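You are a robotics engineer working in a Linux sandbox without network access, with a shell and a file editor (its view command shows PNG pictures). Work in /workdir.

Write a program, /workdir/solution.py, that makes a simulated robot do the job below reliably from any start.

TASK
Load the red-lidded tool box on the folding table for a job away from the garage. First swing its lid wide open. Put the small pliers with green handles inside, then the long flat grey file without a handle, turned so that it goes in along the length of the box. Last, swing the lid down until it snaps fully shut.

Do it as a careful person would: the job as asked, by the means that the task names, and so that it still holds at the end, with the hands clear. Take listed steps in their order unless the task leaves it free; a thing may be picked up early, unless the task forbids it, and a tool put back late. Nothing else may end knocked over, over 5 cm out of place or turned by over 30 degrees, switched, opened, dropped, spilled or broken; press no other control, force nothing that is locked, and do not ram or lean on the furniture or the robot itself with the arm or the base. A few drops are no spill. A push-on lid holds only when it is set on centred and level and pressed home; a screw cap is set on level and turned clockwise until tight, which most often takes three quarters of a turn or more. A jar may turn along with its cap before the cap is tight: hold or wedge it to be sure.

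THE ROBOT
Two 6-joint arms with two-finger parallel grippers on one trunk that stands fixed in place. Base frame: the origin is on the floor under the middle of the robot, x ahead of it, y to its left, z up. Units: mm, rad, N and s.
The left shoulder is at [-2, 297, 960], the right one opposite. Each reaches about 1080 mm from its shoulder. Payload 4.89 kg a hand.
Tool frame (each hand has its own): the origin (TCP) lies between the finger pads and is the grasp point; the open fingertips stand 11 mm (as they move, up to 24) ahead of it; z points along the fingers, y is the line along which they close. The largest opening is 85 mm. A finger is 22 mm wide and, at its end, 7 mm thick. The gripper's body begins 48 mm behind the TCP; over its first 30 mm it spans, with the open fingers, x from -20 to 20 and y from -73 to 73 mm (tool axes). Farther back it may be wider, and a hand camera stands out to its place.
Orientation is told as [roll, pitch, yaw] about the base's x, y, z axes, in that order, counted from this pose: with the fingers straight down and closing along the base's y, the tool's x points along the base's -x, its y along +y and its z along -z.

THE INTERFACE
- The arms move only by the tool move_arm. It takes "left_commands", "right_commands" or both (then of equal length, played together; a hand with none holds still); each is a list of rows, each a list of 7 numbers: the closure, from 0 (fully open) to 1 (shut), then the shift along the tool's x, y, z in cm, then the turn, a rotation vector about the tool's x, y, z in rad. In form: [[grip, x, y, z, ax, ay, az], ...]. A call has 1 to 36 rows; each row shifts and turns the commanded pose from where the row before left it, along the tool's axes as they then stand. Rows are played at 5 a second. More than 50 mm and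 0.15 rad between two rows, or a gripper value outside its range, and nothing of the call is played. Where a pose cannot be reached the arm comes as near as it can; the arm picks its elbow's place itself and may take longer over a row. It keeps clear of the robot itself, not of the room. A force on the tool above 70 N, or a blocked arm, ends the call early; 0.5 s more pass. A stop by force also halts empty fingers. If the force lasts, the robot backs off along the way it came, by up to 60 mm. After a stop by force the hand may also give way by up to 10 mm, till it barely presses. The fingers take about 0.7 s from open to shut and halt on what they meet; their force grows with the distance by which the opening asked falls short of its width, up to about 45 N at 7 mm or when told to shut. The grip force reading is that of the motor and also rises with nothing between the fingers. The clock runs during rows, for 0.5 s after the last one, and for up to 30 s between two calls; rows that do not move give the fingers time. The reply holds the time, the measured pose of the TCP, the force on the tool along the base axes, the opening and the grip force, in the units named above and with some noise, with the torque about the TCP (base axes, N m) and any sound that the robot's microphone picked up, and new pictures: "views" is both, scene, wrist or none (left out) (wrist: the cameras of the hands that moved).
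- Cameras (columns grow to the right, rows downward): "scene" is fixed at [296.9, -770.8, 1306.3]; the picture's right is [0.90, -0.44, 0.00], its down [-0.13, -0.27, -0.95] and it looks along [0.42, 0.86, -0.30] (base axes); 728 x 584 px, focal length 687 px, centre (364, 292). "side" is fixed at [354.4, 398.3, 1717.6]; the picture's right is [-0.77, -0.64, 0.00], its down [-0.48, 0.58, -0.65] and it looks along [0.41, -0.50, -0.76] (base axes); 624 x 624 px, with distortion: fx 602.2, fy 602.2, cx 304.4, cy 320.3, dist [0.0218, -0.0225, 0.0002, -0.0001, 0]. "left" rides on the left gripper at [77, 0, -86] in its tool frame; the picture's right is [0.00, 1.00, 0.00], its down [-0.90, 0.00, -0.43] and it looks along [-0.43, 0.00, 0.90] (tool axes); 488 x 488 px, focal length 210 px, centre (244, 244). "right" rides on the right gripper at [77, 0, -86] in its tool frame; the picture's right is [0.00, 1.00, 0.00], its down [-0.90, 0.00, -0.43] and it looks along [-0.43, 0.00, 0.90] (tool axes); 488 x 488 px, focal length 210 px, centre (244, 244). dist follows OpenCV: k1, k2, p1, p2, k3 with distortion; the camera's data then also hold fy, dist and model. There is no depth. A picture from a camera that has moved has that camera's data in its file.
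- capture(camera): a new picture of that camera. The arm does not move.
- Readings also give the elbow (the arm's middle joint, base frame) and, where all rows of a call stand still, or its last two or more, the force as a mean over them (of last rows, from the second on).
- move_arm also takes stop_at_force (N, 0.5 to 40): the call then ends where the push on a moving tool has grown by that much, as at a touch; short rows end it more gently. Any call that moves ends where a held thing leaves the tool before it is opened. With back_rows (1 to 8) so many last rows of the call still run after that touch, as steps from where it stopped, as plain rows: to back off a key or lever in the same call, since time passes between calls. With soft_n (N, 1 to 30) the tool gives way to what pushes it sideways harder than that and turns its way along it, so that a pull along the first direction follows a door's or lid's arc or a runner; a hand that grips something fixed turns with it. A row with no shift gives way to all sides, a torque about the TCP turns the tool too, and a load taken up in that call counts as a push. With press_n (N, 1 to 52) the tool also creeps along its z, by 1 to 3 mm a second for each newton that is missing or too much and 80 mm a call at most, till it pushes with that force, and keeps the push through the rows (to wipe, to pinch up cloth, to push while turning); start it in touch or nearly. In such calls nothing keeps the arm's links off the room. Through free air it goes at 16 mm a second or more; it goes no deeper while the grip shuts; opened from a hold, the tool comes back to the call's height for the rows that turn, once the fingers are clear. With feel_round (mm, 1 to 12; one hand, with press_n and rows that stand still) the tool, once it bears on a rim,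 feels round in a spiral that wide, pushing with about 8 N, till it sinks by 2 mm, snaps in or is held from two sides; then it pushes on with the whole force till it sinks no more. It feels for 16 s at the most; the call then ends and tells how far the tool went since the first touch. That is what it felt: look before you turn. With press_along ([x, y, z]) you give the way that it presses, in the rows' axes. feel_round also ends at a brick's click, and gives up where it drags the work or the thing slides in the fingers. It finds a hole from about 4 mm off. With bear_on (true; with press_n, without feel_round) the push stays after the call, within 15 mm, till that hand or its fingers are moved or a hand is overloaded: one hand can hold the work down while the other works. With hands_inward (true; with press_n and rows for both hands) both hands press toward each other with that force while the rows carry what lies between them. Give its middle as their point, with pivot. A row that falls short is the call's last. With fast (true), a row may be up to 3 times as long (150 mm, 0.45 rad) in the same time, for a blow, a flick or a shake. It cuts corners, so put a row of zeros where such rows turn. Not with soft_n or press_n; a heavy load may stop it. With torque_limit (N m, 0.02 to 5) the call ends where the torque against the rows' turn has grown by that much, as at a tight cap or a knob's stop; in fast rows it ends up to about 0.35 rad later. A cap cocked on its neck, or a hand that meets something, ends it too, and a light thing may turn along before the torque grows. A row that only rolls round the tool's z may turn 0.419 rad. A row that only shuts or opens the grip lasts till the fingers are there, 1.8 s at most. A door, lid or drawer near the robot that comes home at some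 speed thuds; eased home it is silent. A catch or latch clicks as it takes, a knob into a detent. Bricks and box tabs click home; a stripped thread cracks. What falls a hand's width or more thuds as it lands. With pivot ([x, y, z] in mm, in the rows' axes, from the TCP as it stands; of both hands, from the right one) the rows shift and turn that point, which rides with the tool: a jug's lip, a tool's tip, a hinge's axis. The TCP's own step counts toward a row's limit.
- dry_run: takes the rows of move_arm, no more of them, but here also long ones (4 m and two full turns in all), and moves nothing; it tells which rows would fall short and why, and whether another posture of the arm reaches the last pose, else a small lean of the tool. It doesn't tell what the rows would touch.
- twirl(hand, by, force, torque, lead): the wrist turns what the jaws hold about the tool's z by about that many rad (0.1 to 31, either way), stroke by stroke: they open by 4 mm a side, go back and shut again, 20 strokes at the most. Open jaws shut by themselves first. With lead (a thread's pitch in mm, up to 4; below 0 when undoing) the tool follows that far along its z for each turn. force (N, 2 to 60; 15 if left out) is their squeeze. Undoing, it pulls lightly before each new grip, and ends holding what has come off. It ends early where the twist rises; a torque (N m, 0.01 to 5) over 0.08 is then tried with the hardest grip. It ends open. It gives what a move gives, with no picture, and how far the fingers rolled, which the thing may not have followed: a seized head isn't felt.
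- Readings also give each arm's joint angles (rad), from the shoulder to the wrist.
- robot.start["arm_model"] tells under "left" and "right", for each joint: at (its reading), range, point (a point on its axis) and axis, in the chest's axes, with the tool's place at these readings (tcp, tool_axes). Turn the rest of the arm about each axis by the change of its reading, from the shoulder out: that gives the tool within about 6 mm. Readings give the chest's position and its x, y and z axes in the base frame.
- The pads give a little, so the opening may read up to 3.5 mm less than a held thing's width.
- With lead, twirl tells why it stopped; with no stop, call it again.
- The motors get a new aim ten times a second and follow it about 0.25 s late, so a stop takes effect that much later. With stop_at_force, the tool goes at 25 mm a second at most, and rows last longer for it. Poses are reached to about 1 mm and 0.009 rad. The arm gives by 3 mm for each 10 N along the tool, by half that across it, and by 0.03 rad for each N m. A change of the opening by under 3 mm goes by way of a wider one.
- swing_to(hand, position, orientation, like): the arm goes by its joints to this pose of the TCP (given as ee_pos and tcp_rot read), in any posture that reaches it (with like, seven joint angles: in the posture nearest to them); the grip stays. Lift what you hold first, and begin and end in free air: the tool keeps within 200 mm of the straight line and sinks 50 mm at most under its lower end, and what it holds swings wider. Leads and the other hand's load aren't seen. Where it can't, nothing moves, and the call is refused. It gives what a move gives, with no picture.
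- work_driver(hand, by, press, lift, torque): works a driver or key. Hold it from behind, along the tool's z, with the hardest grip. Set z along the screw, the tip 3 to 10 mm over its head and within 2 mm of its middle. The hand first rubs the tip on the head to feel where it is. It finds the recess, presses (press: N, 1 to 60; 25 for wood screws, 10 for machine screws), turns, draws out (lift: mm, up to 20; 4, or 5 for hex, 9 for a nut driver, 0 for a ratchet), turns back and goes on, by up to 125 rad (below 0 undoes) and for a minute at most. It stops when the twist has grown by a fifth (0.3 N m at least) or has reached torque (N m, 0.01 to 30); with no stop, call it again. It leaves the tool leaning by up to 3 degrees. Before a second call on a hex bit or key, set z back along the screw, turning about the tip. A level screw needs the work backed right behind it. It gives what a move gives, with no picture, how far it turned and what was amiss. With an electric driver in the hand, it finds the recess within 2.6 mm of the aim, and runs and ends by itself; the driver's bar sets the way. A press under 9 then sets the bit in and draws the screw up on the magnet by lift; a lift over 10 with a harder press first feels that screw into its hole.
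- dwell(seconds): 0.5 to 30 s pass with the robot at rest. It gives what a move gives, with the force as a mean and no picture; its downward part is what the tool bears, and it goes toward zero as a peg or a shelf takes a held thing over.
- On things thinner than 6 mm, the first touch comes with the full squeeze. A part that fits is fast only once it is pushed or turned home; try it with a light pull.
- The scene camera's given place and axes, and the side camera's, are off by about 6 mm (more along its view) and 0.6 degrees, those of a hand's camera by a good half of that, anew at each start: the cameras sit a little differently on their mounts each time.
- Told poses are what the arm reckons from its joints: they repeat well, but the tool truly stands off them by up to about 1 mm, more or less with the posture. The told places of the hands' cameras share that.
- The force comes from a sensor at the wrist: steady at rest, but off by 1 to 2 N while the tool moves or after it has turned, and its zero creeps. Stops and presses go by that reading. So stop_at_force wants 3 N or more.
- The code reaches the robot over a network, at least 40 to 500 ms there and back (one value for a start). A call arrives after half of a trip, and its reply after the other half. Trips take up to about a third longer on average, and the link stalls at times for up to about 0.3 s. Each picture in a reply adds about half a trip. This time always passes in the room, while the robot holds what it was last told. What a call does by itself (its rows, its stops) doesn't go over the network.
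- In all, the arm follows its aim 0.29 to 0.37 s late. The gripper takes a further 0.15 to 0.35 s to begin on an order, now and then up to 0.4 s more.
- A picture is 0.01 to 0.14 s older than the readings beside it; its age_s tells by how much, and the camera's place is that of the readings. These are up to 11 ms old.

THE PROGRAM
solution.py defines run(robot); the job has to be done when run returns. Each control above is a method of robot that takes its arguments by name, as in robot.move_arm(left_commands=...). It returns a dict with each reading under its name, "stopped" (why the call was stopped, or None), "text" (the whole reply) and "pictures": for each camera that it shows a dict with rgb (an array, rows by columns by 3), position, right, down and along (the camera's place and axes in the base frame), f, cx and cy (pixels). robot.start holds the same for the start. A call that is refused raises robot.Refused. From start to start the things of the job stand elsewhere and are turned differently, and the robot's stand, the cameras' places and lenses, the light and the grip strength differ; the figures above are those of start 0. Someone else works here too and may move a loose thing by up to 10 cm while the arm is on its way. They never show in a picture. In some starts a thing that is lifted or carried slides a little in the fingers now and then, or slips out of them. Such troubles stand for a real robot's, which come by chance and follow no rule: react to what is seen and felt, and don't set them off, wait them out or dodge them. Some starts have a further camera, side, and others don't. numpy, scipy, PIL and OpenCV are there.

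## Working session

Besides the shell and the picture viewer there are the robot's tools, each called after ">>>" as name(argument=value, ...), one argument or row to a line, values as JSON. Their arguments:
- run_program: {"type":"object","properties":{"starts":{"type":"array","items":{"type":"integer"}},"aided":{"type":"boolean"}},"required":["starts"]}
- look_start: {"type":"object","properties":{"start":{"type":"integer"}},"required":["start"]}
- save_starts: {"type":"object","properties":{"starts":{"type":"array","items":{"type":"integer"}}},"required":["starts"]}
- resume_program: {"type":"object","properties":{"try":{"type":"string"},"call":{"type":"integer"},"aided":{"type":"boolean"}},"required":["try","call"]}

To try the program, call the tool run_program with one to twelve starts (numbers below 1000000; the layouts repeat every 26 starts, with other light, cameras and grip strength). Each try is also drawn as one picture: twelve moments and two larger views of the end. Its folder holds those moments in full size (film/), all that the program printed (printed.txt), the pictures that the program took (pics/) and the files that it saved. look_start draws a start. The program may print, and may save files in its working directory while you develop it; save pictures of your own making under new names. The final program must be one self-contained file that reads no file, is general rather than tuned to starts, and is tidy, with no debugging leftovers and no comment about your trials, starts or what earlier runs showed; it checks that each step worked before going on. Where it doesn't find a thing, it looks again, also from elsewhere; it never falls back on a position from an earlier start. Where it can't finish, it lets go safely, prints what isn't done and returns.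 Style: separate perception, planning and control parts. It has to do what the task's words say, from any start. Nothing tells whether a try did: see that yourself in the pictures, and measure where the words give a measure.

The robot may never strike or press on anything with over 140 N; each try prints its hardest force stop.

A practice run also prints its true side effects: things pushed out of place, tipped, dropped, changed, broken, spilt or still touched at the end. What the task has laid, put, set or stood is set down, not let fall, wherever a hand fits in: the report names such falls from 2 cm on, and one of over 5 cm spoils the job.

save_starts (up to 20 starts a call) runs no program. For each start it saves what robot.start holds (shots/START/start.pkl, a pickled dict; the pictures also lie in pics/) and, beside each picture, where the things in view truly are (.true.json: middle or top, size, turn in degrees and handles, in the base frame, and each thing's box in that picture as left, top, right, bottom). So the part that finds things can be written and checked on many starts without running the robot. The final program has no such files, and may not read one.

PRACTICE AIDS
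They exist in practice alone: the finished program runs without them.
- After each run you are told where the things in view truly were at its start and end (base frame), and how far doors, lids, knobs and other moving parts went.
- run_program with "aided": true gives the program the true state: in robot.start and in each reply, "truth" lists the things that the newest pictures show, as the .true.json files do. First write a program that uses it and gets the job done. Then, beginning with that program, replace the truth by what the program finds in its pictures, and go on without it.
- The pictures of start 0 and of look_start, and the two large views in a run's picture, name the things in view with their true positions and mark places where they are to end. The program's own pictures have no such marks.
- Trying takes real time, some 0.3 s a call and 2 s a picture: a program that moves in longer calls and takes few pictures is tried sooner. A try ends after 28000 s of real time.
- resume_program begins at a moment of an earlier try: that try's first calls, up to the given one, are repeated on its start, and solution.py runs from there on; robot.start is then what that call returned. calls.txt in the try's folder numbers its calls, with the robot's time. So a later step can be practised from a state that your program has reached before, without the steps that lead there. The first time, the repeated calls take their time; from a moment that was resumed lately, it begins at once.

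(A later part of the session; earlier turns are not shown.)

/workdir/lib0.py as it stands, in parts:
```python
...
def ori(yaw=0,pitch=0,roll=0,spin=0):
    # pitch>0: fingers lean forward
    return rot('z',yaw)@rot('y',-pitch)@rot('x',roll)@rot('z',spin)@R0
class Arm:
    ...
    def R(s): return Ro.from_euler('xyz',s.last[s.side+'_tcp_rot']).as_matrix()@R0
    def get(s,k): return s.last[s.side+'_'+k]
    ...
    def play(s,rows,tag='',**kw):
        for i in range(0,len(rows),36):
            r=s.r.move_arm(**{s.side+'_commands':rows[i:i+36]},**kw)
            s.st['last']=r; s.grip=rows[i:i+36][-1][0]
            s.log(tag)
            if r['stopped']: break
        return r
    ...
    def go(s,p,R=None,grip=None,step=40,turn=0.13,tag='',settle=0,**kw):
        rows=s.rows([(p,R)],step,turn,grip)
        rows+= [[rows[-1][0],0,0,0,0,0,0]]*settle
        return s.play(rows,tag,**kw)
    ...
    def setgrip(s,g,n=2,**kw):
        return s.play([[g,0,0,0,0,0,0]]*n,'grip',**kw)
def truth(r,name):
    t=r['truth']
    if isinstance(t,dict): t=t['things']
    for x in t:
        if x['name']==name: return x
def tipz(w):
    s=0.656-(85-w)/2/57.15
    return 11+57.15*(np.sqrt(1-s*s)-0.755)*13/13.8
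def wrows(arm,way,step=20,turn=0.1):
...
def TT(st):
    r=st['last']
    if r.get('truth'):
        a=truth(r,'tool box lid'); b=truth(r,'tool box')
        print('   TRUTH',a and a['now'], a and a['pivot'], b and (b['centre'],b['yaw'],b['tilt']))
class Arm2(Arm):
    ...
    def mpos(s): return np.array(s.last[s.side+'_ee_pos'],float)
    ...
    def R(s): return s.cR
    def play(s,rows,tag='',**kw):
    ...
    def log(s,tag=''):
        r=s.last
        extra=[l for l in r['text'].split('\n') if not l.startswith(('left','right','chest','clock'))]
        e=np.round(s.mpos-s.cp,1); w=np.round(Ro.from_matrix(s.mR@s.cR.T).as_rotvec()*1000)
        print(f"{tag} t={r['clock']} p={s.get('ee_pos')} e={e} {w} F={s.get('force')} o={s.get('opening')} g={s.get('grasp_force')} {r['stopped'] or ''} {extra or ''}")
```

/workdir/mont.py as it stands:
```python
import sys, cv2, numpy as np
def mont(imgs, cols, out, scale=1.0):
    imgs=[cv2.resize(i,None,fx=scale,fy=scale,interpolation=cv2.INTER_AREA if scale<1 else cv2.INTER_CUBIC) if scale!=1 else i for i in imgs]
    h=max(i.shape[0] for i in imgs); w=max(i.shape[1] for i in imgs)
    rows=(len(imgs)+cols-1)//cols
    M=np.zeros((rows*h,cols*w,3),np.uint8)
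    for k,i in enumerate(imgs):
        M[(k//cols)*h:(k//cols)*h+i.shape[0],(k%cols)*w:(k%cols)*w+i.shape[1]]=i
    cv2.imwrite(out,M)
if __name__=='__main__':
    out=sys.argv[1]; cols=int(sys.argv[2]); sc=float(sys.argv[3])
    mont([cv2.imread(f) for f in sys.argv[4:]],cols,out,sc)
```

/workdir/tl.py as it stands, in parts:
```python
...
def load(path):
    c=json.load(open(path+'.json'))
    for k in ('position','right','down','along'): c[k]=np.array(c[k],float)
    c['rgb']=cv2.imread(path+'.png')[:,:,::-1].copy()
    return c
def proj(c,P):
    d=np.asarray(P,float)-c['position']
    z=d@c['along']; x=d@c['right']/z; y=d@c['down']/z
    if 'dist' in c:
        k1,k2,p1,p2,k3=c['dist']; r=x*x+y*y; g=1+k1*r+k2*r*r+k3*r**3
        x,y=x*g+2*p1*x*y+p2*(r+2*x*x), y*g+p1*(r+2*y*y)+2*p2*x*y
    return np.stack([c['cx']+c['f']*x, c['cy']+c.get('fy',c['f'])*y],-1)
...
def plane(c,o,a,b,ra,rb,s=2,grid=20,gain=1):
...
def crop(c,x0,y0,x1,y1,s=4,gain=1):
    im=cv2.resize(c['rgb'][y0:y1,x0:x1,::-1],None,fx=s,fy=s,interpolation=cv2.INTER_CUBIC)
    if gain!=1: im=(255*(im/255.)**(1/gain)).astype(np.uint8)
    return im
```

```bash
cd /workdir && python3 - <<'E'
s=open('lib0.py').read()
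s=s.replace("""{r['stopped'] or ''} {extra or ''}""","""{(r['stopped'] or '')[:70]} {[x for x in extra if not x.startswith('stopped')] or ''}""")
s=s.replace("print('   TRUTH',a and a['now'], a and a['pivot'], b and (b['centre'],b['yaw'],b['tilt']))","print('      ->',a and a['now'], a and a['pivot'], b and (b['yaw'],b['tilt']))")
open('lib0.py','w').write(s)
E
cat > e5.py <<'E'
def run(robot):
    st={'last':robot.start}
    L=Arm2(robot,'left',st); R=Arm2(robot,'right',st)
    lid=truth(robot.start,'tool box lid'); pv=np.array(lid['pivot'])
    K=np.array([215,5.3])
    def pose(phi,w,back=0,g=None,tw=63,du=0):
        a=np.clip(phi,0,60)
        f=np.radians(phi); eu=np.array([-np.cos(f),0,np.sin(f)]); ev=np.array([np.sin(f),0,np.cos(f)])
        Q=ori(0,90-phi+a,0,0)
        k=pv+(K[0]+du)*eu+K[1]*ev
        return k-Q@np.array([11-3.2,0,tipz(tw)-2.8+back]),Q,(1-w/85 if g is None else g)
    def do(way,tag,settle=1,step=12,**kw):
        kw.setdefault('views','wrist')
        rows=wrows(R,way,step); rows+=[[rows[-1][0],0,0,0,0,0,0]]*settle
        R.play(rows,tag,**kw); TT(st)
    G=1-55/85
    do([pose(0,78,60)],'pre',step=40)
    do([pose(0,78)],'at',step=8,views='both')
    do([pose(0,78,g=G)],'pinch',settle=4)
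    do([pose(p,0,g=G) for p in (0.5,1,2,3,5,7,9,12,15)],'15')
    for e in (30,45,60,75,90):
        do([pose(p,0,g=G) for p in np.arange(e-12,e+1,3)],str(e))
    do([pose(p,0,g=G) for p in np.arange(93,103,3)],'102',views='both')
    do([pose(102,78)],'release',settle=4)
    do([pose(102,78,60)],'away')
    do([pose(105,78,30)],'pre')
    do([pose(105,78)],'at',step=6)
    do([pose(105,78,g=G)],'pinch',settle=4)
    for e in (90,75,60,45,30,15):
        do([pose(p,0,g=G) for p in np.arange(e+12,e-1,-3)],str(e))
    do([pose(p,0,g=G) for p in (12,9,7,5,4,3,2)],'2')
    do([pose(p,0,g=G) for p in (1.5,1)],'1')
    do([pose(p,0,g=G) for p in (0.5,0)],'0')
    do([pose(p,0,g=G) for p in (-0.5,)],'-0.5')
    do([pose(0,78)],'release',settle=4)
    do([pose(0,78,60)],'away')
E
cat lib0.py e5.py > solution.py
```

```text
(no output)
```

>>> run_program(
  starts=[0],
  aided=true,
)

```text
start 0: the program ran to its end; ended at 71 s after 27 calls; force stops 0; side effects: none; picture: runs/007_start0/film.png
truly, at the start (base frame, mm): tool box lid middle [823.0, -102.0, 907.0], turned to -0.0 degrees (shut 0.0, open 105.0); small pliers middle [722.0, 163.0, 746.0], turned 113.0 degrees; tool box middle [825.0, -102.0, 802.0], turned -90.0 degrees; flat file middle [625.0, 55.0, 742.0], turned -95.0 degrees
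truly, at the end (base frame, mm): tool box lid middle [826.0, -101.0, 907.0], turned to -0.0 degrees (shut 0.0, open 105.0); small pliers middle [722.0, 163.0, 746.0], turned 113.0 degrees; tool box middle [827.0, -101.0, 802.0], turned -90.0 degrees; flat file middle [625.0, 55.0, 742.0], turned -95.0 degrees; small pliers handle middle [732.0, 179.0, 746.0], turned to 0.0 degrees (shut 0.0, open -28.0); eleven millimetre spanner middle [745.0, 208.0, 744.0], turned -72.0 degrees; fifteen millimetre spanner middle [788.0, 189.0, 745.0], turned 110.0 degrees; thirteen millimetre spanner middle [835.0, 180.0, 744.0], turned 92.0 degrees; flange gasket middle [966.0, 48.0, 740.0], turned 180.0 degrees; cover gasket middle [1001.0, 11.0, 741.0], turned 180.0 degrees
truly, parts that move: tool box lid turns from 0 (shut) to 105 (open) degrees: -0 at the start, -0 to 105 on the way, -0 at the end; small pliers handle turns from 0 (shut) to -28 (open) degrees: 0 at the start, 0 to 0 on the way, 0 at the end; circlip pliers handle turns from 0 (shut) to -28 (open) degrees: -0 at the start, -0 to -0 on the way, -0 at the end; grinding disc turns from 0 (shut) to 360 (open) degrees: -0 at the start, -0 to -0 on the way, -0 at the end
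1. -0.  1.] F=[2.0, 1.2, 0.7] o=78.8 g=0.0  
      -> 105.0 [932.0, -102.0, 865.0] (-90.0, 0)
away t=35.8 p=[930.3, -101.8, 1131.4] e=[0.1 0.2 1. ] [-1. -0.  1.] F=[2.0, 1.3, -0.1] o=78.8 g=0.1  
      -> 105.0 [932.0, -102.0, 865.0] (-90.0, 0)
pre t=37.8 p=[965.0, -102.0, 1109.7] e=[-0.3  0.   0.9] [-1.  0. -1.] F=[1.5, 0.6, 0.3] o=78.8 g=0.1  
      -> 105.0 [932.0, -102.0, 865.0] (-90.0, 0)
at t=40.2 p=[986.8, -101.5, 1089.1] e=[0.3 0.5 1.5] [-1.  0. -1.] F=[2.0, 0.7, 1.0] o=78.8 g=0.1  
      -> 105.0 [932.0, -102.0, 865.0] (-90.0, 0)
pinch t=42.6 p=[986.6, -101.7, 1089.7] e=[0.1 0.3 2.1] [-2. -2.  3.] F=[1.2, -1.1, 2.9] o=69.8 g=44.8  
      -> 105.0 [933.0, -102.0, 865.0] (-89.0, 0)
90 t=45.8 p=[927.1, -101.5, 1096.4] e=[0.1 0.5 2. ] [-1.  2.  3.] F=[4.6, 0.8, 3.1] o=69.8 g=44.8  
      -> 90.4 [932.0, -102.0, 865.0] (-89.0, 0)
75 t=49.1 p=[867.5, -102.1, 1087.2] e=[-0.3 -0.1  1.7] [ 0. -1.  3.] F=[2.5, 0.9, 4.1] o=69.5 g=45.2  
      -> 75.5 [932.0, -101.0, 865.0] (-89.0, 0)
60 t=52.3 p=[812.8, -102.0, 1063.4] e=[-0.   0.   1.8] [ 1. -2.  4.] F=[3.1, 0.6, 3.5] o=69.5 g=44.7  
      -> 60.7 [932.0, -101.0, 865.0] (-89.0, 0)
45 t=54.5 p=[767.0, -101.7, 1029.8] e=[-0.5  0.3  1.2] [ 1. -4. -1.] F=[1.8, -0.4, 1.9] o=69.5 g=45.0  
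      -> 45.7 [932.0, -101.0, 865.0] (-90.0, 0)
30 t=56.7 p=[731.9, -102.1, 985.6] e=[-0.3 -0.1  0.7] [ 1. -1. -0.] F=[2.1, 0.1, 0.5] o=69.5 g=45.2  
      -> 30.6 [932.0, -101.0, 865.0] (-90.0, 0)
15 t=58.9 p=[709.8, -101.7, 934.9] e=[0.4 0.3 1.3] [ 2. -1. -0.] F=[2.5, 1.1, -0.7] o=69.5 g=44.7  
      -> 15.9 [932.0, -101.0, 865.0] (-90.0, 0)
2 t=61.5 p=[701.4, -101.7, 886.9] e=[0.3 0.3 1.3] [ 3. -2. -2.] F=[4.4, 2.3, -0.7] o=69.1 g=45.1  
      -> 2.9 [933.0, -101.0, 865.0] (-90.0, 0)
1 t=63.1 p=[701.5, -101.8, 883.3] e=[0.6 0.2 1.4] [ 3. -2. -0.] F=[3.6, 2.7, -2.0] o=69.1 g=44.9  
      -> 1.9 [933.0, -101.0, 865.0] (-90.0, 0)
0 t=64.7 p=[701.1, -101.5, 879.4] e=[0.4 0.5 1.3] [ 2. -4. -0.] F=[5.4, 0.7, -2.3] o=69.1 g=45.0  
      -> 0.9 [933.0, -100.0, 865.0] (-90.0, 0)
-0.5 t=66.1 p=[701.2, -101.4, 877.2] e=[0.6 0.6 1.1] [ 2.  2. -2.] F=[3.9, 2.5, -2.1] o=69.1 g=44.7  ['heard: click']
      -> 0.4 [933.0, -100.0, 865.0] (-90.0, 0)
release t=68.1 p=[700.8, -101.6, 879.6] e=[0.1 0.4 1.5] [-0.  0. -1.] F=[3.9, 2.1, 1.2] o=78.5 g=0.1  
      -> -0.0 [933.0, -100.0, 865.0] (-90.0, 0)
away t=70.3 p=[641.1, -101.6, 879.7] e=[0.4 0.4 1.6] [-0.  0.  1.] F=[3.8, 2.2, 1.4] o=78.5 g=0.0  
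      -> -0.0 [933.0, -100.0, 865.0] (-90.0, 0)
```

```bash
cd /workdir; cat $(ls -d runs/* | tail -1)/printed.txt | cut -c1-200 | head -30
```

```text
pre t=4.9 p=[641.1, -101.3, 877.9] e=[ 0.4  0.7 -0.2] [-2. -1.  0.] F=[4.6, 2.1, 0.7] o=78.5 g=0.0  
      -> -0.0 [931.0, -102.0, 865.0] (-90.0, 0)
at t=7.7 p=[700.6, -101.1, 878.2] e=[-0.1  0.9  0.1] [-2. -1.  0.] F=[3.7, 2.1, 0.7] o=78.5 g=0.1  
      -> -0.0 [931.0, -102.0, 865.0] (-90.0, 0)
pinch t=10.3 p=[701.6, -101.5, 878.3] e=[0.9 0.5 0.2] [-3. -2. -2.] F=[3.8, 1.4, 1.8] o=69.8 g=45.1  
      -> -0.0 [931.0, -102.0, 865.0] (-90.0, 0)
15 t=13.3 p=[710.3, -101.7, 933.7] e=[0.9 0.3 0.1] [-3.  3.  1.] F=[5.8, 2.4, -2.7] o=69.8 g=44.9  
      -> 14.9 [931.0, -102.0, 865.0] (-90.0, 0)
30 t=15.5 p=[732.9, -101.6, 984.6] e=[ 0.7  0.4 -0.3] [-2.  3.  0.] F=[5.1, 2.3, -2.9] o=69.8 g=44.5  
      -> 29.8 [931.0, -102.0, 865.0] (-90.0, 0)
45 t=17.8 p=[768.2, -101.6, 1028.6] e=[0.7 0.4 0. ] [-2.  1.  0.] F=[3.7, 3.2, -1.6] o=69.8 g=44.6  
      -> 44.9 [930.0, -102.0, 865.0] (-90.0, 0)
60 t=19.9 p=[813.0, -101.3, 1061.8] e=[0.2 0.7 0.2] [ 0. -0. -1.] F=[3.9, 1.1, -0.9] o=69.8 g=44.4  
      -> 59.8 [930.0, -102.0, 865.0] (-90.0, 0)
75 t=23.1 p=[868.1, -101.5, 1085.3] e=[ 0.3  0.5 -0.2] [-2. -2. -3.] F=[3.7, 2.5, -1.5] o=69.8 g=44.6  
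      -> 74.8 [930.0, -102.0, 865.0] (-90.0, 0)
90 t=27.2 p=[927.5, -102.1, 1094.1] e=[ 0.5 -0.1 -0.3] [-3.  2. -4.] F=[3.2, 0.3, -9.3] o=69.8 g=45.0  
      -> 90.0 [930.0, -102.0, 866.0] (-90.0, 0)
102 t=30.0 p=[973.6, -101.6, 1091.5] e=[-1.2  0.4  1.3] [-2. -0. -0.] F=[0.9, 0.4, -11.0] o=69.8 g=44.6  
      -> 102.3 [929.0, -102.0, 867.0] (-90.0, 1)
release t=33.4 p=[974.7, -102.0, 1091.6] e=[-0.1  0.   1.4] [-1. -0.  1.] F=[2.0, 1.2, 0.7] o=78.8 g=0.0  
      -> 105.0 [932.0, -102.0, 865.0] (-90.0, 0)
away t=35.8 p=[930.3, -101.8, 1131.4] e=[0.1 0.2 1. ] [-1. -0.  1.] F=[2.0, 1.3, -0.1] o=78.8 g=0.1  
      -> 105.0 [932.0, -102.0, 865.0] (-90.0, 0)
pre t=37.8 p=[965.0, -102.0, 1109.7] e=[-0.3  0.   0.9] [-1.  0. -1.] F=[1.5, 0.6, 0.3] o=78.8 g=0.1  
      -> 105.0 [932.0, -102.0, 865.0] (-90.0, 0)
at t=40.2 p=[986.8, -101.5, 1089.1] e=[0.3 0.5 1.5] [-1.  0. -1.] F=[2.0, 0.7, 1.0] o=78.8 g=0.1  
      -> 105.0 [932.0, -102.0, 865.0] (-90.0, 0)
pinch t=42.6 p=[986.6, -101.7, 1089.7] e=[0.1 0.3 2.1] [-2. -2.  3.] F=[1.2, -1.1, 2.9] o=69.8 g=44.8  
      -> 105.0 [933.0, -102.0, 865.0] (-89.0, 0)
```

```bash
cd /workdir && cat > t1.py <<'E'
from tl import *
import pickle
from scipy.spatial.transform import Rotation as Ro
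ims=[]
for i,h in [(0,'right'),(1,'left'),(2,'left'),(5,'right'),(14,'left'),(15,'left'),(20,'right'),(22,'left')]:
    s=pickle.load(open(f'shots/{i}/start.pkl','rb')); c=s['pictures'][h]
    R=Ro.from_euler('xyz',s[h+'_tcp_rot']).as_matrix()@np.diag([-1,1,-1]); p=np.array(s[h+'_ee_pos'])
    im=crop(c,104,265,384,375,3,1.5)
    for sg in(-1,1):
        for x in(-11,11):
            for y in (42.5,49.5):
                for z in (11,-20):
                    u=proj(c,p+R@[x,sg*y,z]); cv2.circle(im,(int((u[0]-104)*3),int((u[1]-265)*3)),2,(0,255,0),-1)
    ims.append(im)
mont(ims,2,'v/a.png')
E
python3 t1.py
```

```text
(no output)
```

View /workdir/v/a.png

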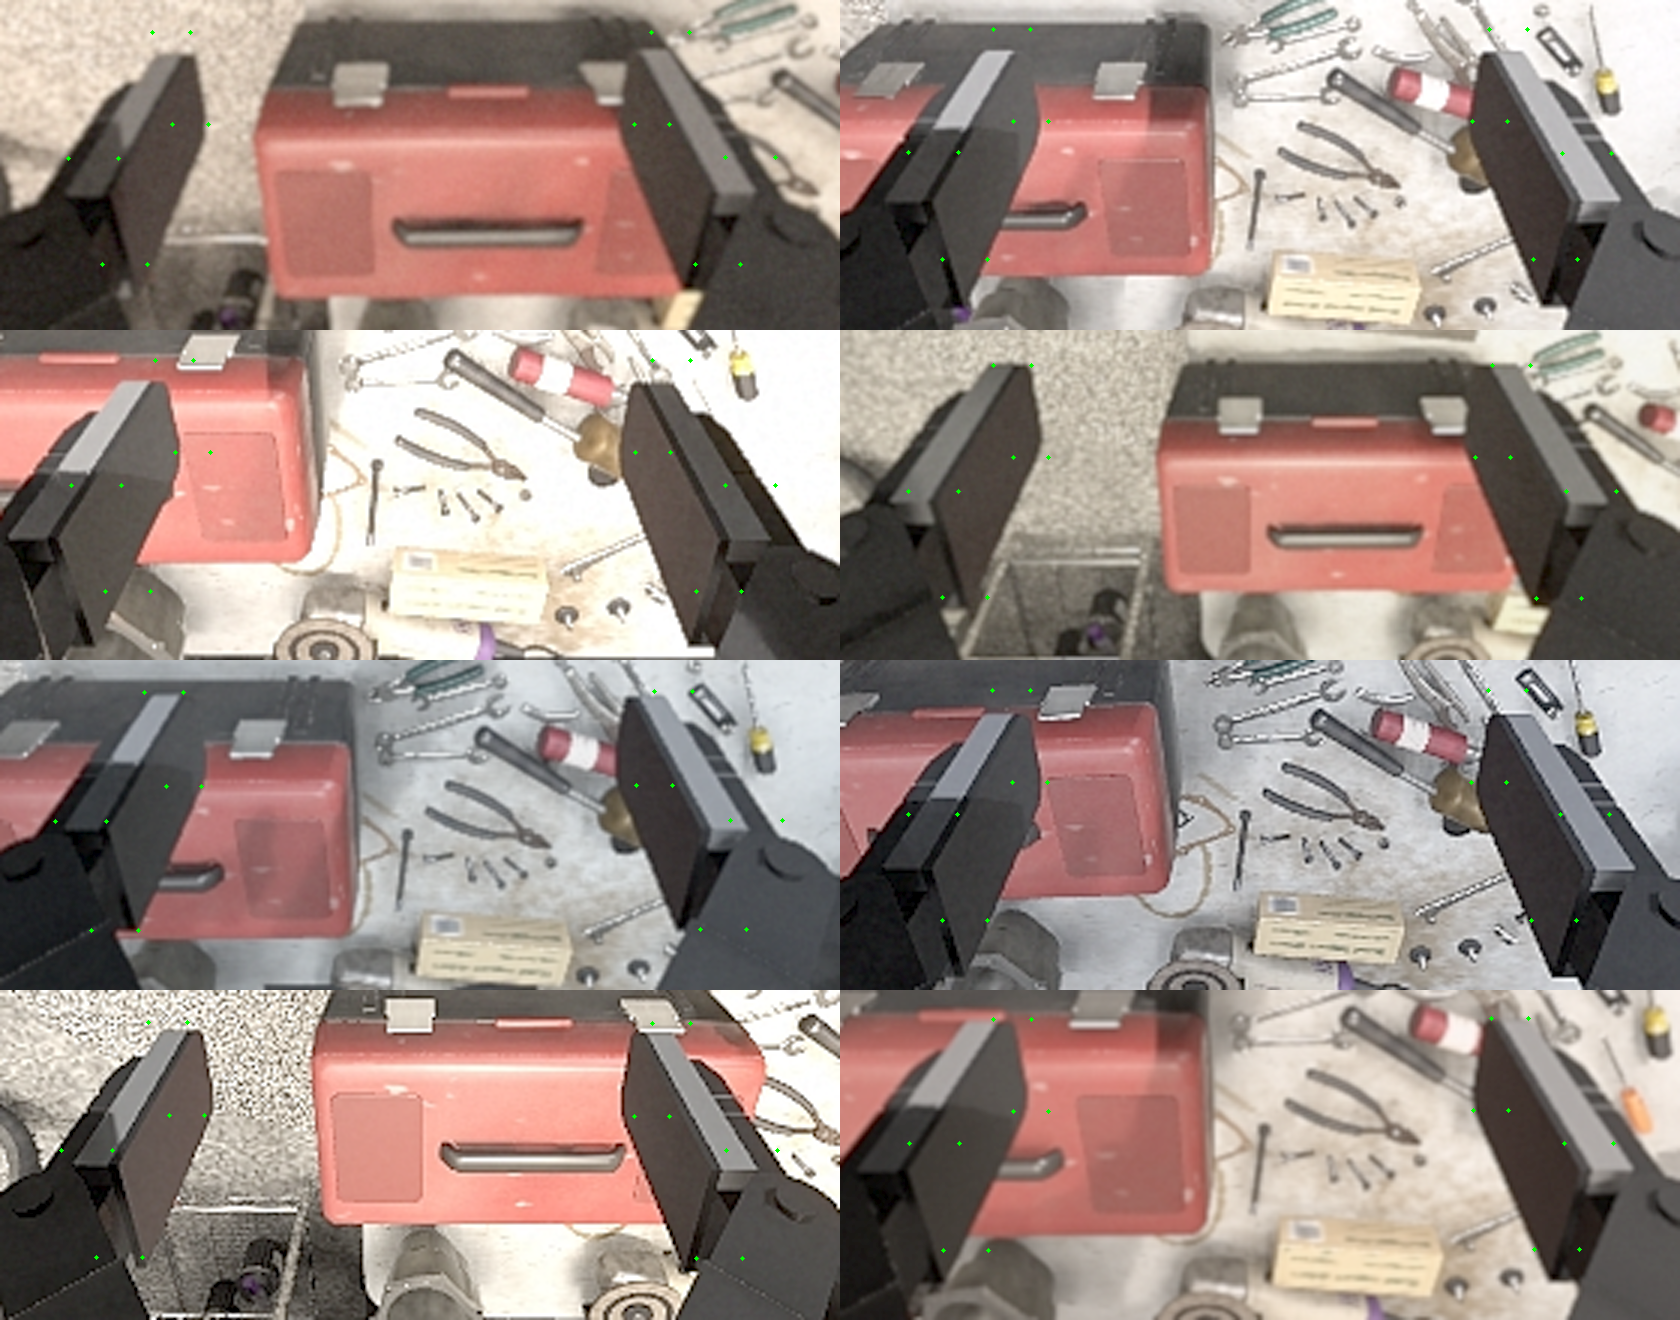

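```bash
cd /workdir && cat > t2.py <<'E'
from tl import *
d='runs/003_start0/pics/'
y=np.radians(113); a=np.array([np.cos(y),np.sin(y),0]); b=np.array([np.sin(y),-np.cos(y),0])
A=plane(load(d+'012_left'),[722,163,748],a,b,(-90,110),(-45,65),4,10)
B=plane(load(d+'010_left'),[722,163,748],a,b,(-90,110),(-45,65),4,10)
y=np.radians(-95); a=np.array([np.cos(y),np.sin(y),0]); b=np.array([np.sin(y),-np.cos(y),0])
C=plane(load(d+'001_right'),[625,55,744],a,b,(-150,150),(-40,40),2.6,10)
D=plane(load(d+'002_right'),[625,55,744],a,b,(-150,150),(-40,40),2.6,10)
M=np.zeros((440+210,1600,3),np.uint8); M[:440,:800]=A; M[:440,800:]=B; M[440:440+C.shape[0],:C.shape[1]]=C; M[440:440+D.shape[0],800:800+D.shape[1]]=D
cv2.imwrite('v/a.png',M)
E
python3 t2.py
```

```text
(no output)
```

View /workdir/v/a.png

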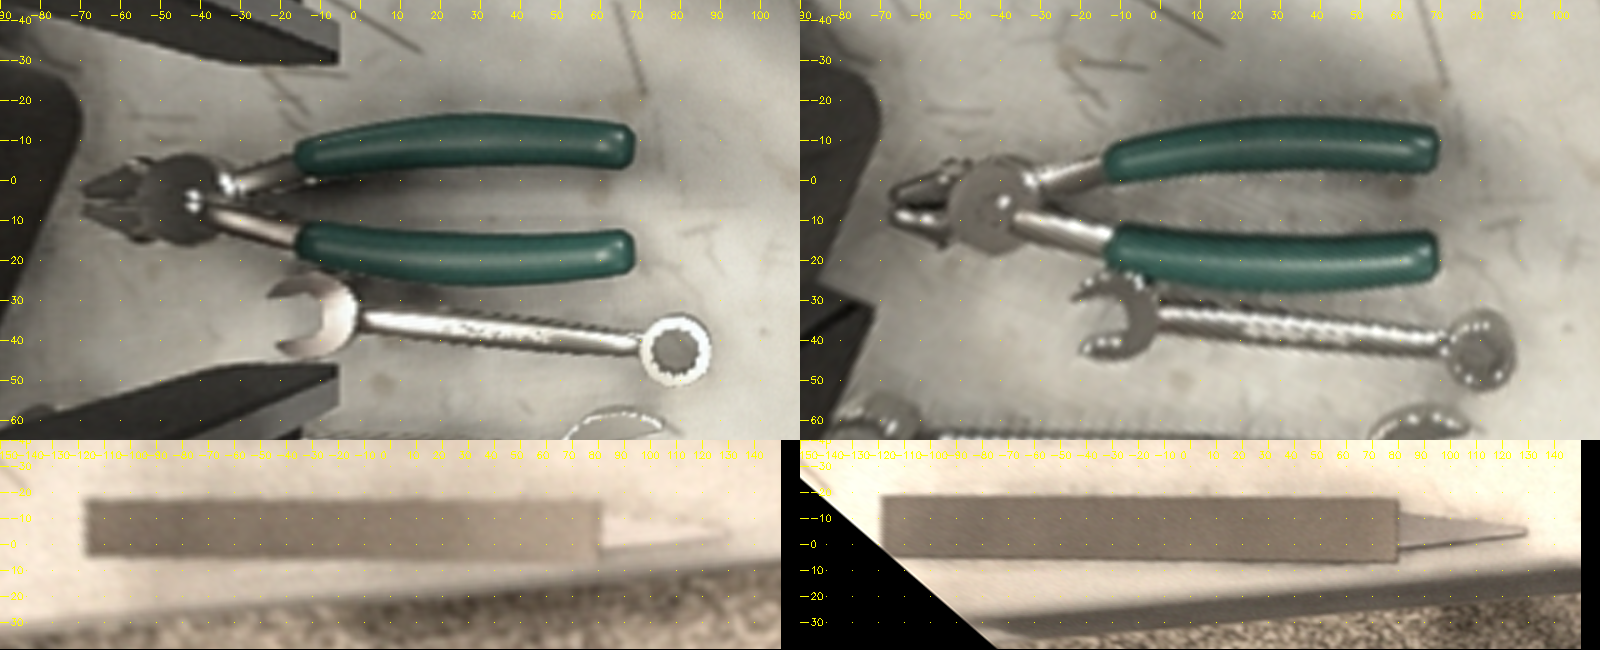

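```bash
cd /workdir && cat >> lib0.py <<'E'
import pickle
LOG=[]
def keep(st,tag):
    r=st['last']
    LOG.append({'tag':tag,**{k:v for k,v in r.items() if k!='text'}})
def TI(st,*names):
    r=st['last']
    for n in names:
        a=truth(r,n) if r.get('truth') else None
        if a: print('      ->',n,a['centre'],a.get('yaw'),a.get('tilt'),a.get('foot_top_z'),a.get('now',''))
def lidpose(pv,phi,w,back=0,g=None,tw=70,du=0):
    K=np.array([215,5.3])
    a=np.clip(phi,0,60)
    f=np.radians(phi); eu=np.array([-np.cos(f),0,np.sin(f)]); ev=np.array([np.sin(f),0,np.cos(f)])
    Q=ori(0,90-phi+a,0,0)
    k=pv+(K[0]+du)*eu+K[1]*ev
    return k-Q@np.array([11-3.2,0,tipz(tw)-2.8+back]),Q,(1-w/85 if g is None else g)
E
cat > e6.py <<'E'
def run(robot):
    st={'last':robot.start}
    L=Arm2(robot,'left',st); R=Arm2(robot,'right',st)
    lid=truth(robot.start,'tool box lid'); pv=np.array(lid['pivot']); bc=np.array(truth(robot.start,'tool box')['centre']); bc[2]=740
    def do(A,way,tag,settle=1,step=12,**kw):
        kw.setdefault('views','wrist')
        rows=wrows(A,way,step); rows+=[[rows[-1][0],0,0,0,0,0,0]]*settle
        A.play(rows,tag,**kw); keep(st,tag)
    L.go([380,380,1250],ori())
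    for p,Q in [([-150,0,400],ori()),([-130,80,330],ori(0,0,0,60)),([-130,-60,330],ori(0,0,0,-60)),([-200,0,250],ori(0,45))]:
        do(R,[(bc+p,Q,0)],'calR',step=40)
    G=1-55/85
    do(R,[lidpose(pv,0,85,70)],'pre',step=40)
    do(R,[lidpose(pv,0,85)],'at',step=12,views='none')
    do(R,[lidpose(pv,0,85,g=G)],'pinch',settle=4)
    do(R,[lidpose(pv,p,0,g=G) for p in [0.5,1,2,4]+list(range(6,103,4))],'102',step=20); TT(st)
    do(R,[lidpose(pv,102,85)],'release',settle=3,views='none')
    do(R,[lidpose(pv,102,85,60)],'away',step=30); TT(st)
    do(R,[(bc+[-150,0,400],ori(0,35),0)],'open',step=40)
    R.go([380,-380,1250],ori())
    pl=truth(robot.start,'small pliers'); c=np.array(pl['centre']); c[2]=740
    for p,Q in [([-40,0,300],ori()),([-20,60,240],ori(0,0,0,-67)),([20,0,240],ori(0,0,0,50)),([-60,40,200],ori(0,30))]:
        do(L,[(c+p,Q,0)],'calL',step=40)
    pl=truth(st['last'],'small pliers'); c=np.array(pl['centre']); c[2]=740; TI(st,'small pliers')
    y=np.radians(pl['yaw']); a=np.array([np.cos(y),np.sin(y),0]); b=np.array([np.sin(y),-np.cos(y),0])
    g=c+a*25-b*10; Q=ori(0,0,0,pl['yaw']-180)
    do(L,[(g+[0,0,120],Q,1-22/85)],'over',step=40)
    do(L,[(g+[0,0,45],Q,1-22/85)],'over2',step=20); TI(st,'small pliers')
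    do(L,[(g+[0,0,18],Q,1-22/85)],'touch',step=3,stop_at_force=5,settle=0); TI(st,'small pliers')
    z=L.mpos[2]; print('z',z)
    g[2]=z+1.5
    do(L,[(g,Q,1-22/85)],'up',views='none')
    L.setgrip(1,5,views='wrist'); TI(st,'small pliers','small pliers handle')
    do(L,[(g+[0,0,30],Q,1)],'lift',step=8); TI(st,'small pliers','small pliers handle')
    do(L,[(g+[0,0,170],Q,1)],'lift',step=25); TI(st,'small pliers','small pliers handle')
    Q=ori(0,0,0,-90); t=bc+[-15,80,0]; t[2]=g[2]
    do(L,[(t+[0,0,170],Q,1)],'carry',step=25); TI(st,'small pliers','small pliers handle')
    do(L,[(t+[0,0,25],Q,1)],'lower',step=20,views='both'); TI(st,'small pliers','small pliers handle')
    do(L,[(t+[0,0,-5],Q,1)],'touch',step=3,stop_at_force=4,settle=0); TI(st,'small pliers','small pliers handle')
    L.setgrip(1-21/85,4,views='wrist'); TI(st,'small pliers','small pliers handle')
    do(L,[(t+[0,0,170],Q,L.grip)],'up',step=25); TI(st,'small pliers','small pliers handle')
    L.go([380,380,1250],ori())
    fl=truth(robot.start,'flat file'); c=np.array(fl['centre']); c[2]=740
    do(R,[(c+[-30,0,260],ori(),0)],'file',step=40)
    fl=truth(st['last'],'flat file'); c=np.array(fl['centre']); c[2]=740; TI(st,'flat file')
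    y=np.radians(fl['yaw']); a=np.array([np.cos(y),np.sin(y),0]); g=c-a*14
    if bc[0]-100-g[0]<72:
        Q=ori(fl['yaw']%180-90,20); tip=np.array([11,0,tipz(50)]); G=1-50/85
        do(R,[(g+[-40,0,130]-Q@tip,Q,G)],'over',step=40)
        do(R,[(g+[0,0,20]-Q@tip,Q,G)],'over2',step=20); TI(st,'flat file')
        do(R,[(g+[0,0,-3]-Q@tip,Q,G)],'touch',step=3,stop_at_force=5,settle=0); TI(st,'flat file'); print(R.mpos+Q@tip)
        g2=g.copy(); g2[0]=bc[0]-100-80; g2[2]=(R.mpos+Q@tip)[2]-1; Q2=ori(0,20)
        do(R,[(g2-Q2@tip,Q2,G)],'drag',step=4,press_n=8,press_along=[float(v) for v in Q.T@[0,0,-1]],views='both'); TI(st,'flat file')
        do(R,[(g2+[0,0,150]-Q2@tip,Q2,G)],'up',step=25); TI(st,'flat file')
        fl=truth(st['last'],'flat file'); c=np.array(fl['centre']); c[2]=740
        y=np.radians(fl['yaw']); a=np.array([np.cos(y),np.sin(y),0]); g=c-a*14
    Q=ori(0,0,0,fl['yaw']%180); G=1-38/85
    do(R,[(g+[0,0,170],Q,G)],'over',step=40)
    do(R,[(g+[0,0,45],Q,G)],'over2',step=20,views='both'); TI(st,'flat file')
    do(R,[(g+[0,0,18],Q,G)],'touch',step=3,stop_at_force=5,settle=0); TI(st,'flat file')
    g[2]=R.mpos[2]+1.5
    do(R,[(g,Q,G)],'up',views='none')
    R.setgrip(1,5,views='wrist'); TI(st,'flat file')
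    do(R,[(g+[0,0,30],Q,1)],'lift',step=8); TI(st,'flat file')
    do(R,[(g+[0,0,160],Q,1)],'lift',step=25); TI(st,'flat file')
    Q=ori(0,0,0,90); t=bc+[20,-30,0]; t[2]=g[2]
    do(R,[(t+[0,0,160],Q,1)],'carry',step=25); TI(st,'flat file')
    do(R,[(t+[0,0,25],Q,1)],'lower',step=20,views='both'); TI(st,'flat file')
    do(R,[(t+[0,0,-5],Q,1)],'touch',step=3,stop_at_force=4,settle=0); TI(st,'flat file')
    R.setgrip(1-34/85,4,views='wrist'); TI(st,'flat file')
    do(R,[(t+[0,0,170],Q,R.grip)],'up',step=25); TI(st,'flat file','small pliers','tool box')
    do(R,[(bc+[-60,0,300],ori(),0)],'check',step=40)
    print(robot.dry_run(right_commands=[[0,-60,0,0,0,0,0]])); 
    pickle.dump(LOG,open('log.pkl','wb'))
E
cat lib0.py e6.py > solution.py
```

```text
(no output)
```

>>> run_program(
  starts=[5],
  aided=true,
)

```text
start 5: the program ran to its end; ended at 138 s after 50 calls; force stops 0; side effects: none; picture: runs/008_start5/film.png
truly, at the start (base frame, mm): tool box lid middle [823.0, -52.0, 907.0], turned to -0.0 degrees (shut 0.0, open 105.0); small pliers middle [722.0, 213.0, 746.0], turned 113.0 degrees; tool box middle [825.0, -52.0, 802.0], turned -90.0 degrees; flat file middle [674.0, -1.0, 742.0], turned -96.0 degrees
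truly, at the end (base frame, mm): tool box lid middle [1000.0, -53.0, 958.0], turned to 105.0 degrees (shut 0.0, open 105.0); small pliers middle [820.0, 2.0, 751.0], turned 89.0 degrees; tool box middle [825.0, -52.0, 802.0], turned -90.0 degrees; flat file middle [846.0, -96.0, 753.0], turned -91.0 degrees; small pliers handle middle [836.0, 12.0, 751.0], turned to -1.1 degrees (shut 0.0, open -28.0); flange gasket middle [966.0, 98.0, 740.0], turned 180.0 degrees; cover gasket middle [1001.0, 60.0, 741.0], turned 180.0 degrees; thirteen millimetre spanner middle [835.0, 230.0, 744.0], turned 92.0 degrees; fifteen millimetre spanner middle [788.0, 239.0, 745.0], turned 110.0 degrees; eleven millimetre spanner middle [745.0, 258.0, 744.0], turned -72.0 degrees
truly, parts that move: tool box lid turns from 0 (shut) to 105 (open) degrees: -0 at the start, -0 to 105 on the way, 105 at the end; small pliers handle turns from 0 (shut) to -28 (open) degrees: 0 at the start, -1.5 to 0 on the way, -1.1 at the end; circlip pliers handle turns from 0 (shut) to -28 (open) degrees: -0 at the start, -0 to -0 on the way, -0 at the end; grinding disc turns from 0 (shut) to 360 (open) degrees: -0 at the start, -0 to -0 on the way, -0 at the end; locking pliers lever turns from 0 (shut) to -25 (open) degrees: -0 at the start, -0 to -0 on the way, -0 at the end
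[-0.3, 0.5, -1.1] o=33.8 g=0.1  
      -> flat file [846.0, -96.0, 753.0] -91.0 12 [742.0, 764.0] 
up t=133.8 p=[844.5, -80.2, 934.4] e=[-0.5  1.8  0. ] [-7. -4. -2.] F=[0.1, 0.3, -0.9] o=33.8 g=0.1  
      -> flat file [846.0, -96.0, 753.0] -91.0 12 [742.0, 764.0] 
      -> small pliers [820.0, 2.0, 751.0] 89.0 0 [745.0, 757.0] 
      -> tool box [825.0, -52.0, 802.0] -90.0 0 [740.0, 864.0] 
check t=138.1 p=[764.9, -50.2, 1040.0] e=[-0.1  1.8  0. ] [-4.  2.  4.] F=[-2.2, 4.2, 1.7] o=85.1 g=0.0  
{'stopped': None, 'text': 'right hand would fall short: row 1 (row 1: joint 3 at its end (1 is at the shoulder); short by 527.0 mm and 0.0 rad; no clear posture reaches the last pose from here)', 'right hand would fall short': 'row 1 (row 1: joint 3 at its end (1 is at the shoulder); short by 527.0 mm and 0.0 rad; no clear posture reaches the last pose from here)', 'truth': [{'name': 'tool box lid', 'centre': [1000.0, -53.0, 958.0], 'handles': [[992.0, -53.0, 1069.0]], 'moves': 'turns', 'axis': [0.0, 1.0, 0.0], 'pivot': [931.0, -53.0, 865.0], 'now': 105.0, 'shut_open': [0.0, 105.0]}, {'name': 'small pliers', 'centre': [820.0, 2.0, 751.0], 'size': [136.0, 33.0, 12.0], 'yaw': 89.0, 'tilt': 0, 'foot_top_z': [745.0, 757.0]}, {'name': 'tool box', 'centre': [825.0, -52.0, 802.0], 'size': [400.0, 208.0, 123.0], 'yaw': -90.0, 'tilt': 0, 'foot_top_z': [740.0, 864.0]}, {'name': 'flat file', 'centre': [846.0, -96.0, 753.0], 'size': [253.0, 25.0, 4.0], 'yaw': -91.0, 'tilt': 12, 'foot_top_z': [742.0, 764.0]}, {'name': 'small pliers handle', 'centre': [836.0, 12.0, 751.0], 'handles': [[1250.0, 1352.0, 15.0]], 'moves': 'turns', 'axis': [0.0, 0.0, 1.0], 'pivot': [823.0, -39.0, 751.0], 'now': -1.1, 'shut_open': [0.0, -28.0]}, {'name': 'flange gasket', 'centre': [966.0, 98.0, 740.0], 'size': [48.0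, 51.0, 1.0], 'yaw': 180.0, 'tilt': 0, 'foot_top_z': [740.0, 741.0]}, {'name': 'cover gasket', 'centre': [1001.0, 60.0, 741.0], 'size': [168.0, 233.0, 1.0], 'yaw': 180.0, 'tilt': 0, 'foot_top_z': [740.0, 743.0]}, {'name': 'thirteen millimetre spanner', 'centre': [835.0, 230.0, 744.0], 'size': [131.0, 27.0, 9.0], 'yaw': 92.0, 'tilt': 0, 'foot_top_z': [740.0, 749.0]}, {'name': 'fifteen millimetre spanner', 'centre': [788.0, 239.0, 745.0], 'size': [166.0, 31.0, 10.0], 'yaw': 110.0, 'tilt': 0, 'foot_top_z': [740.0, 750.0]}, {'name': 'eleven millimetre spanner', 'centre': [745.0, 258.0, 744.0], 'size': [113.0, 22.0, 8.0], 'yaw': -72.0, 'tilt': 0, 'foot_top_z': [740.0, 748.0]}], 'pictures': {}}
```

```bash
cd /workdir; cat $(ls -d runs/* | tail -1)/printed.txt | sed 's/ t=[0-9.]* / /; s/ \[[-0-9. ]*\] F=/ F=/' | cut -c1-150 | sed -n '9,78p' | grep -v calL
```

```text
102 p=[976.8, -52.4, 1087.9] e=[ 0.6 -0.4 -1.1] F=[-0.8, 2.7, -1.2] o=69.9 g=38.3  
      -> 102.5 [931.0, -52.0, 865.0] (-90.0, 0)
release p=[976.8, -52.4, 1087.9] e=[ 0.6 -0.4 -1.1] F=[-1.5, 2.3, 0.4] o=85.1 g=0.0  
away p=[931.5, -51.7, 1128.6] e=[-0.1  0.3 -0.5] F=[-1.2, 2.0, 0.3] o=85.1 g=0.2  
      -> 105.0 [931.0, -53.0, 865.0] (-90.0, 0)
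open p=[674.9, -52.3, 1138.6] e=[-0.1 -0.3 -1.4] F=[-0.8, 1.2, 0.1] o=85.1 g=0.1  
 p=[380.6, -380.5, 1249.2] e=[ 0.6 -0.5 -0.8] F=[0.2, 0.1, 0.0] o=85.1 g=0.1  
      -> small pliers [722.0, 213.0, 746.0] 113.0 0 [740.0, 752.0] 
over p=[703.1, 232.0, 859.7] e=[ 0.1 -0.1 -0.3] F=[2.2, -0.2, 0.0] o=22.0 g=0.1  
over2 p=[703.2, 231.8, 785.0] e=[ 0.2 -0.3  0. ] F=[2.5, -0.5, 0.1] o=22.0 g=0.1  
      -> small pliers [722.0, 213.0, 746.0] 113.0 0 [740.0, 752.0] 
touch p=[703.4, 231.8, 764.4] e=[ 0.4 -0.3  6.4] F=[-0.5, -0.3, 0.3] o=22.0 g=0.0 stopped in row 9 (left hand): the force on the tool changed by as mu
      -> small pliers [722.0, 214.0, 746.0] 113.0 0 [740.0, 752.0] 
z 764.4
up p=[702.7, 231.5, 765.4] e=[-0.3 -0.6 -0.5] F=[0.3, -0.2, -0.5] o=22.0 g=0.0  
grip p=[702.2, 232.2, 765.6] e=[-0.8  0.1 -0.3] F=[0.0, 0.3, -0.1] o=12.5 g=38.1  
      -> small pliers [721.0, 212.0, 746.0] 111.0 0 [740.0, 752.0] 
      -> small pliers handle [732.0, 228.0, 746.0] None None None -1.5
lift p=[702.7, 232.3, 795.5] e=[-0.3  0.2 -0.4] F=[-0.1, 0.4, -1.8] o=12.5 g=38.0  
      -> small pliers [721.0, 212.0, 776.0] 111.0 0 [770.0, 782.0] 
      -> small pliers handle [733.0, 228.0, 776.0] None None None -1.5
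lift p=[703.2, 232.3, 935.7] e=[ 0.2  0.2 -0.2] F=[0.1, -0.2, -2.3] o=12.5 g=37.9  
      -> small pliers [722.0, 212.0, 916.0] 111.0 0 [910.0, 922.0] 
      -> small pliers handle [733.0, 228.0, 916.0] None None None -1.5
carry p=[809.6, 27.9, 934.5] e=[-0.4 -0.1 -1.4] F=[0.5, 0.4, -1.6] o=12.5 g=37.6  
      -> small pliers [819.0, 2.0, 915.0] 89.0 0 [909.0, 921.0] 
      -> small pliers handle [836.0, 12.0, 915.0] None None None -1.5
lower p=[810.3, 28.1, 790.2] e=[ 0.3  0.1 -0.7] F=[0.8, 0.2, -1.4] o=12.5 g=37.5  
      -> small pliers [820.0, 2.0, 771.0] 89.0 0 [764.0, 777.0] 
      -> small pliers handle [836.0, 12.0, 771.0] None None None -1.5
touch p=[810.9, 28.1, 770.2] e=[0.9 0.1 9.3] F=[-0.5, 0.1, 1.2] o=12.5 g=37.4 stopped in row 10 (left hand): the force on the tool changed by as muc 
      -> small pliers [820.0, 2.0, 751.0] 89.0 0 [744.0, 757.0] 
      -> small pliers handle [836.0, 12.0, 751.0] None None None -1.1
grip p=[809.9, 27.5, 770.1] e=[-1.  -0.6 -0.1] F=[0.0, -0.1, -0.5] o=20.9 g=0.1  
      -> small pliers [819.0, 2.0, 751.0] 89.0 0 [745.0, 757.0] 
      -> small pliers handle [836.0, 12.0, 751.0] None None None -1.1
up p=[809.8, 27.8, 935.5] e=[-0.2 -0.2 -0.4] F=[-0.1, 0.5, -0.6] o=20.9 g=0.1  
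      -> small pliers [819.0, 2.0, 751.0] 89.0 0 [745.0, 757.0] 
      -> small pliers handle [836.0, 12.0, 751.0] None None None -1.1
 p=[383.4, 383.0, 1250.1] e=[3.4 3.  0.1] F=[-3.3, -0.3, 0.3] o=20.9 g=0.0  
file p=[644.4, -0.5, 998.1] e=[ 0.4  0.5 -1.9] F=[0.1, 0.3, -0.7] o=85.1 g=0.1  
      -> flat file [674.0, -1.0, 742.0] -96.0 0 [740.0, 744.0] 
over p=[638.7, 13.2, 892.4] e=[ 0.   0.6 -0.9] F=[-0.7, 1.7, 0.2] o=50.2 g=0.1  
over2 p=[679.2, 12.8, 781.5] e=[ 0.5  0.2 -1.8] F=[-0.6, 1.1, 0.9] o=50.2 g=0.0  
      -> flat file [674.0, -1.0, 742.0] -96.0 0 [740.0, 744.0] 
touch p=[679.5, 13.2, 768.0] e=[0.8 0.6 7.7] F=[0.0, 0.6, 0.7] o=50.2 g=0.6 stopped in row 8 (right hand): the force on the tool changed by as muc 
      -> flat file [674.0, -1.0, 742.0] -97.0 0 [740.0, 744.0] 
[676.29134904  13.5372428  744.70240696]
drag p=[648.8, 13.5, 767.8] e=[0.6 0.6 0.8] F=[3.9, -0.8, 7.2] o=50.2 g=1.5  
      -> flat file [645.0, -1.0, 742.0] -91.0 0 [740.0, 744.0] 
up p=[647.8, 13.5, 913.7] e=[-0.4  0.6 -3.3] F=[0.5, -0.4, -1.0] o=50.2 g=0.1  
      -> flat file [645.0, -1.0, 742.0] -91.0 0 [740.0, 744.0] 
over p=[644.9, 13.6, 907.0] e=[-0.3  0.6 -3. ] F=[3.0, -4.8, -3.6] o=38.0 g=0.0  
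over2 p=[644.6, 13.3, 781.3] e=[-0.6  0.3 -3.7] F=[3.0, -4.6, -4.1] o=38.0 g=0.0  
      -> flat file [645.0, -1.0, 742.0] -91.0 0 [740.0, 744.0] 
touch p=[644.8, 13.3, 762.9] e=[-0.4  0.3  4.9] F=[-0.8, 0.2, 1.3] o=38.0 g=0.0 stopped in row 8 (right hand): the force on the tool changed by as muc
      -> flat file [645.0, -1.0, 742.0] -91.0 0 [740.0, 744.0] 
up p=[645.6, 12.8, 764.9] e=[ 0.4 -0.2  0.5] F=[-0.8, 0.2, -0.2] o=38.0 g=0.0  
grip p=[645.5, 12.8, 764.8] e=[ 0.3 -0.2  0.4] F=[-1.1, 0.5, 0.1] o=24.3 g=38.0  
      -> flat file [645.0, -1.0, 742.0] -91.0 0 [740.0, 745.0] 
lift p=[645.4, 12.8, 794.4] e=[ 0.2 -0.2  0. ] F=[-0.4, 0.1, -1.9] o=24.3 g=38.0  
      -> flat file [645.0, -1.0, 772.0] -91.0 0 [770.0, 774.0] 
lift p=[644.8, 12.6, 924.5] e=[-0.4 -0.4  0.1] F=[-0.4, 0.2, -1.4] o=24.3 g=38.0  
      -> flat file [645.0, -1.0, 902.0] -91.0 0 [900.0, 904.0] 
carry p=[844.7, -82.5, 924.2] e=[-0.3 -0.5 -0.2] F=[-0.6, 0.0, -1.9] o=24.3 g=37.7  
      -> flat file [845.0, -96.0, 902.0] -90.0 0 [899.0, 905.0] 
```

```bash
cd /workdir && cat runs/008_start5/printed.txt | cut -c1-170 | sed -n '79,86p'; cd runs/008_start5/pics; python3 /workdir/mont.py /workdir/v/a.png 4 0.85 $(ls *left.png | tail -11 | sed -n '1p;2p;5p;10p') $(ls *right.png | tail -12 | sed -n '2p;6p;7p;8p;9p;10p;11p;12p')
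```

```text
lower t=127.2 p=[845.0, -82.6, 788.7] e=[-0.  -0.6 -0.7] [ 2. -2.  0.] F=[-0.3, 0.5, 0.0] o=24.3 g=38.0  
      -> flat file [845.0, -96.0, 767.0] -90.0 0 [764.0, 769.0] 
touch t=129.6 p=[845.3, -82.7, 776.6] e=[ 0.3 -0.7 17.2] [10. -2. -2.] F=[-0.1, 0.5, 0.2] o=24.3 g=37.8 stopped in row 8 (right hand): the force on the tool changed by as
      -> flat file [845.0, -96.0, 754.0] -90.0 4 [744.0, 764.0] 
grip t=131.4 p=[845.2, -82.5, 776.6] e=[-0.1  0.2  0. ] [-6. -3. -0.] F=[-0.3, 0.5, -1.1] o=33.8 g=0.1  
      -> flat file [846.0, -96.0, 753.0] -91.0 12 [742.0, 764.0] 
up t=133.8 p=[844.5, -80.2, 934.4] e=[-0.5  1.8  0. ] [-7. -4. -2.] F=[0.1, 0.3, -0.9] o=33.8 g=0.1  
      -> flat file [846.0, -96.0, 753.0] -91.0 12 [742.0, 764.0] 
```

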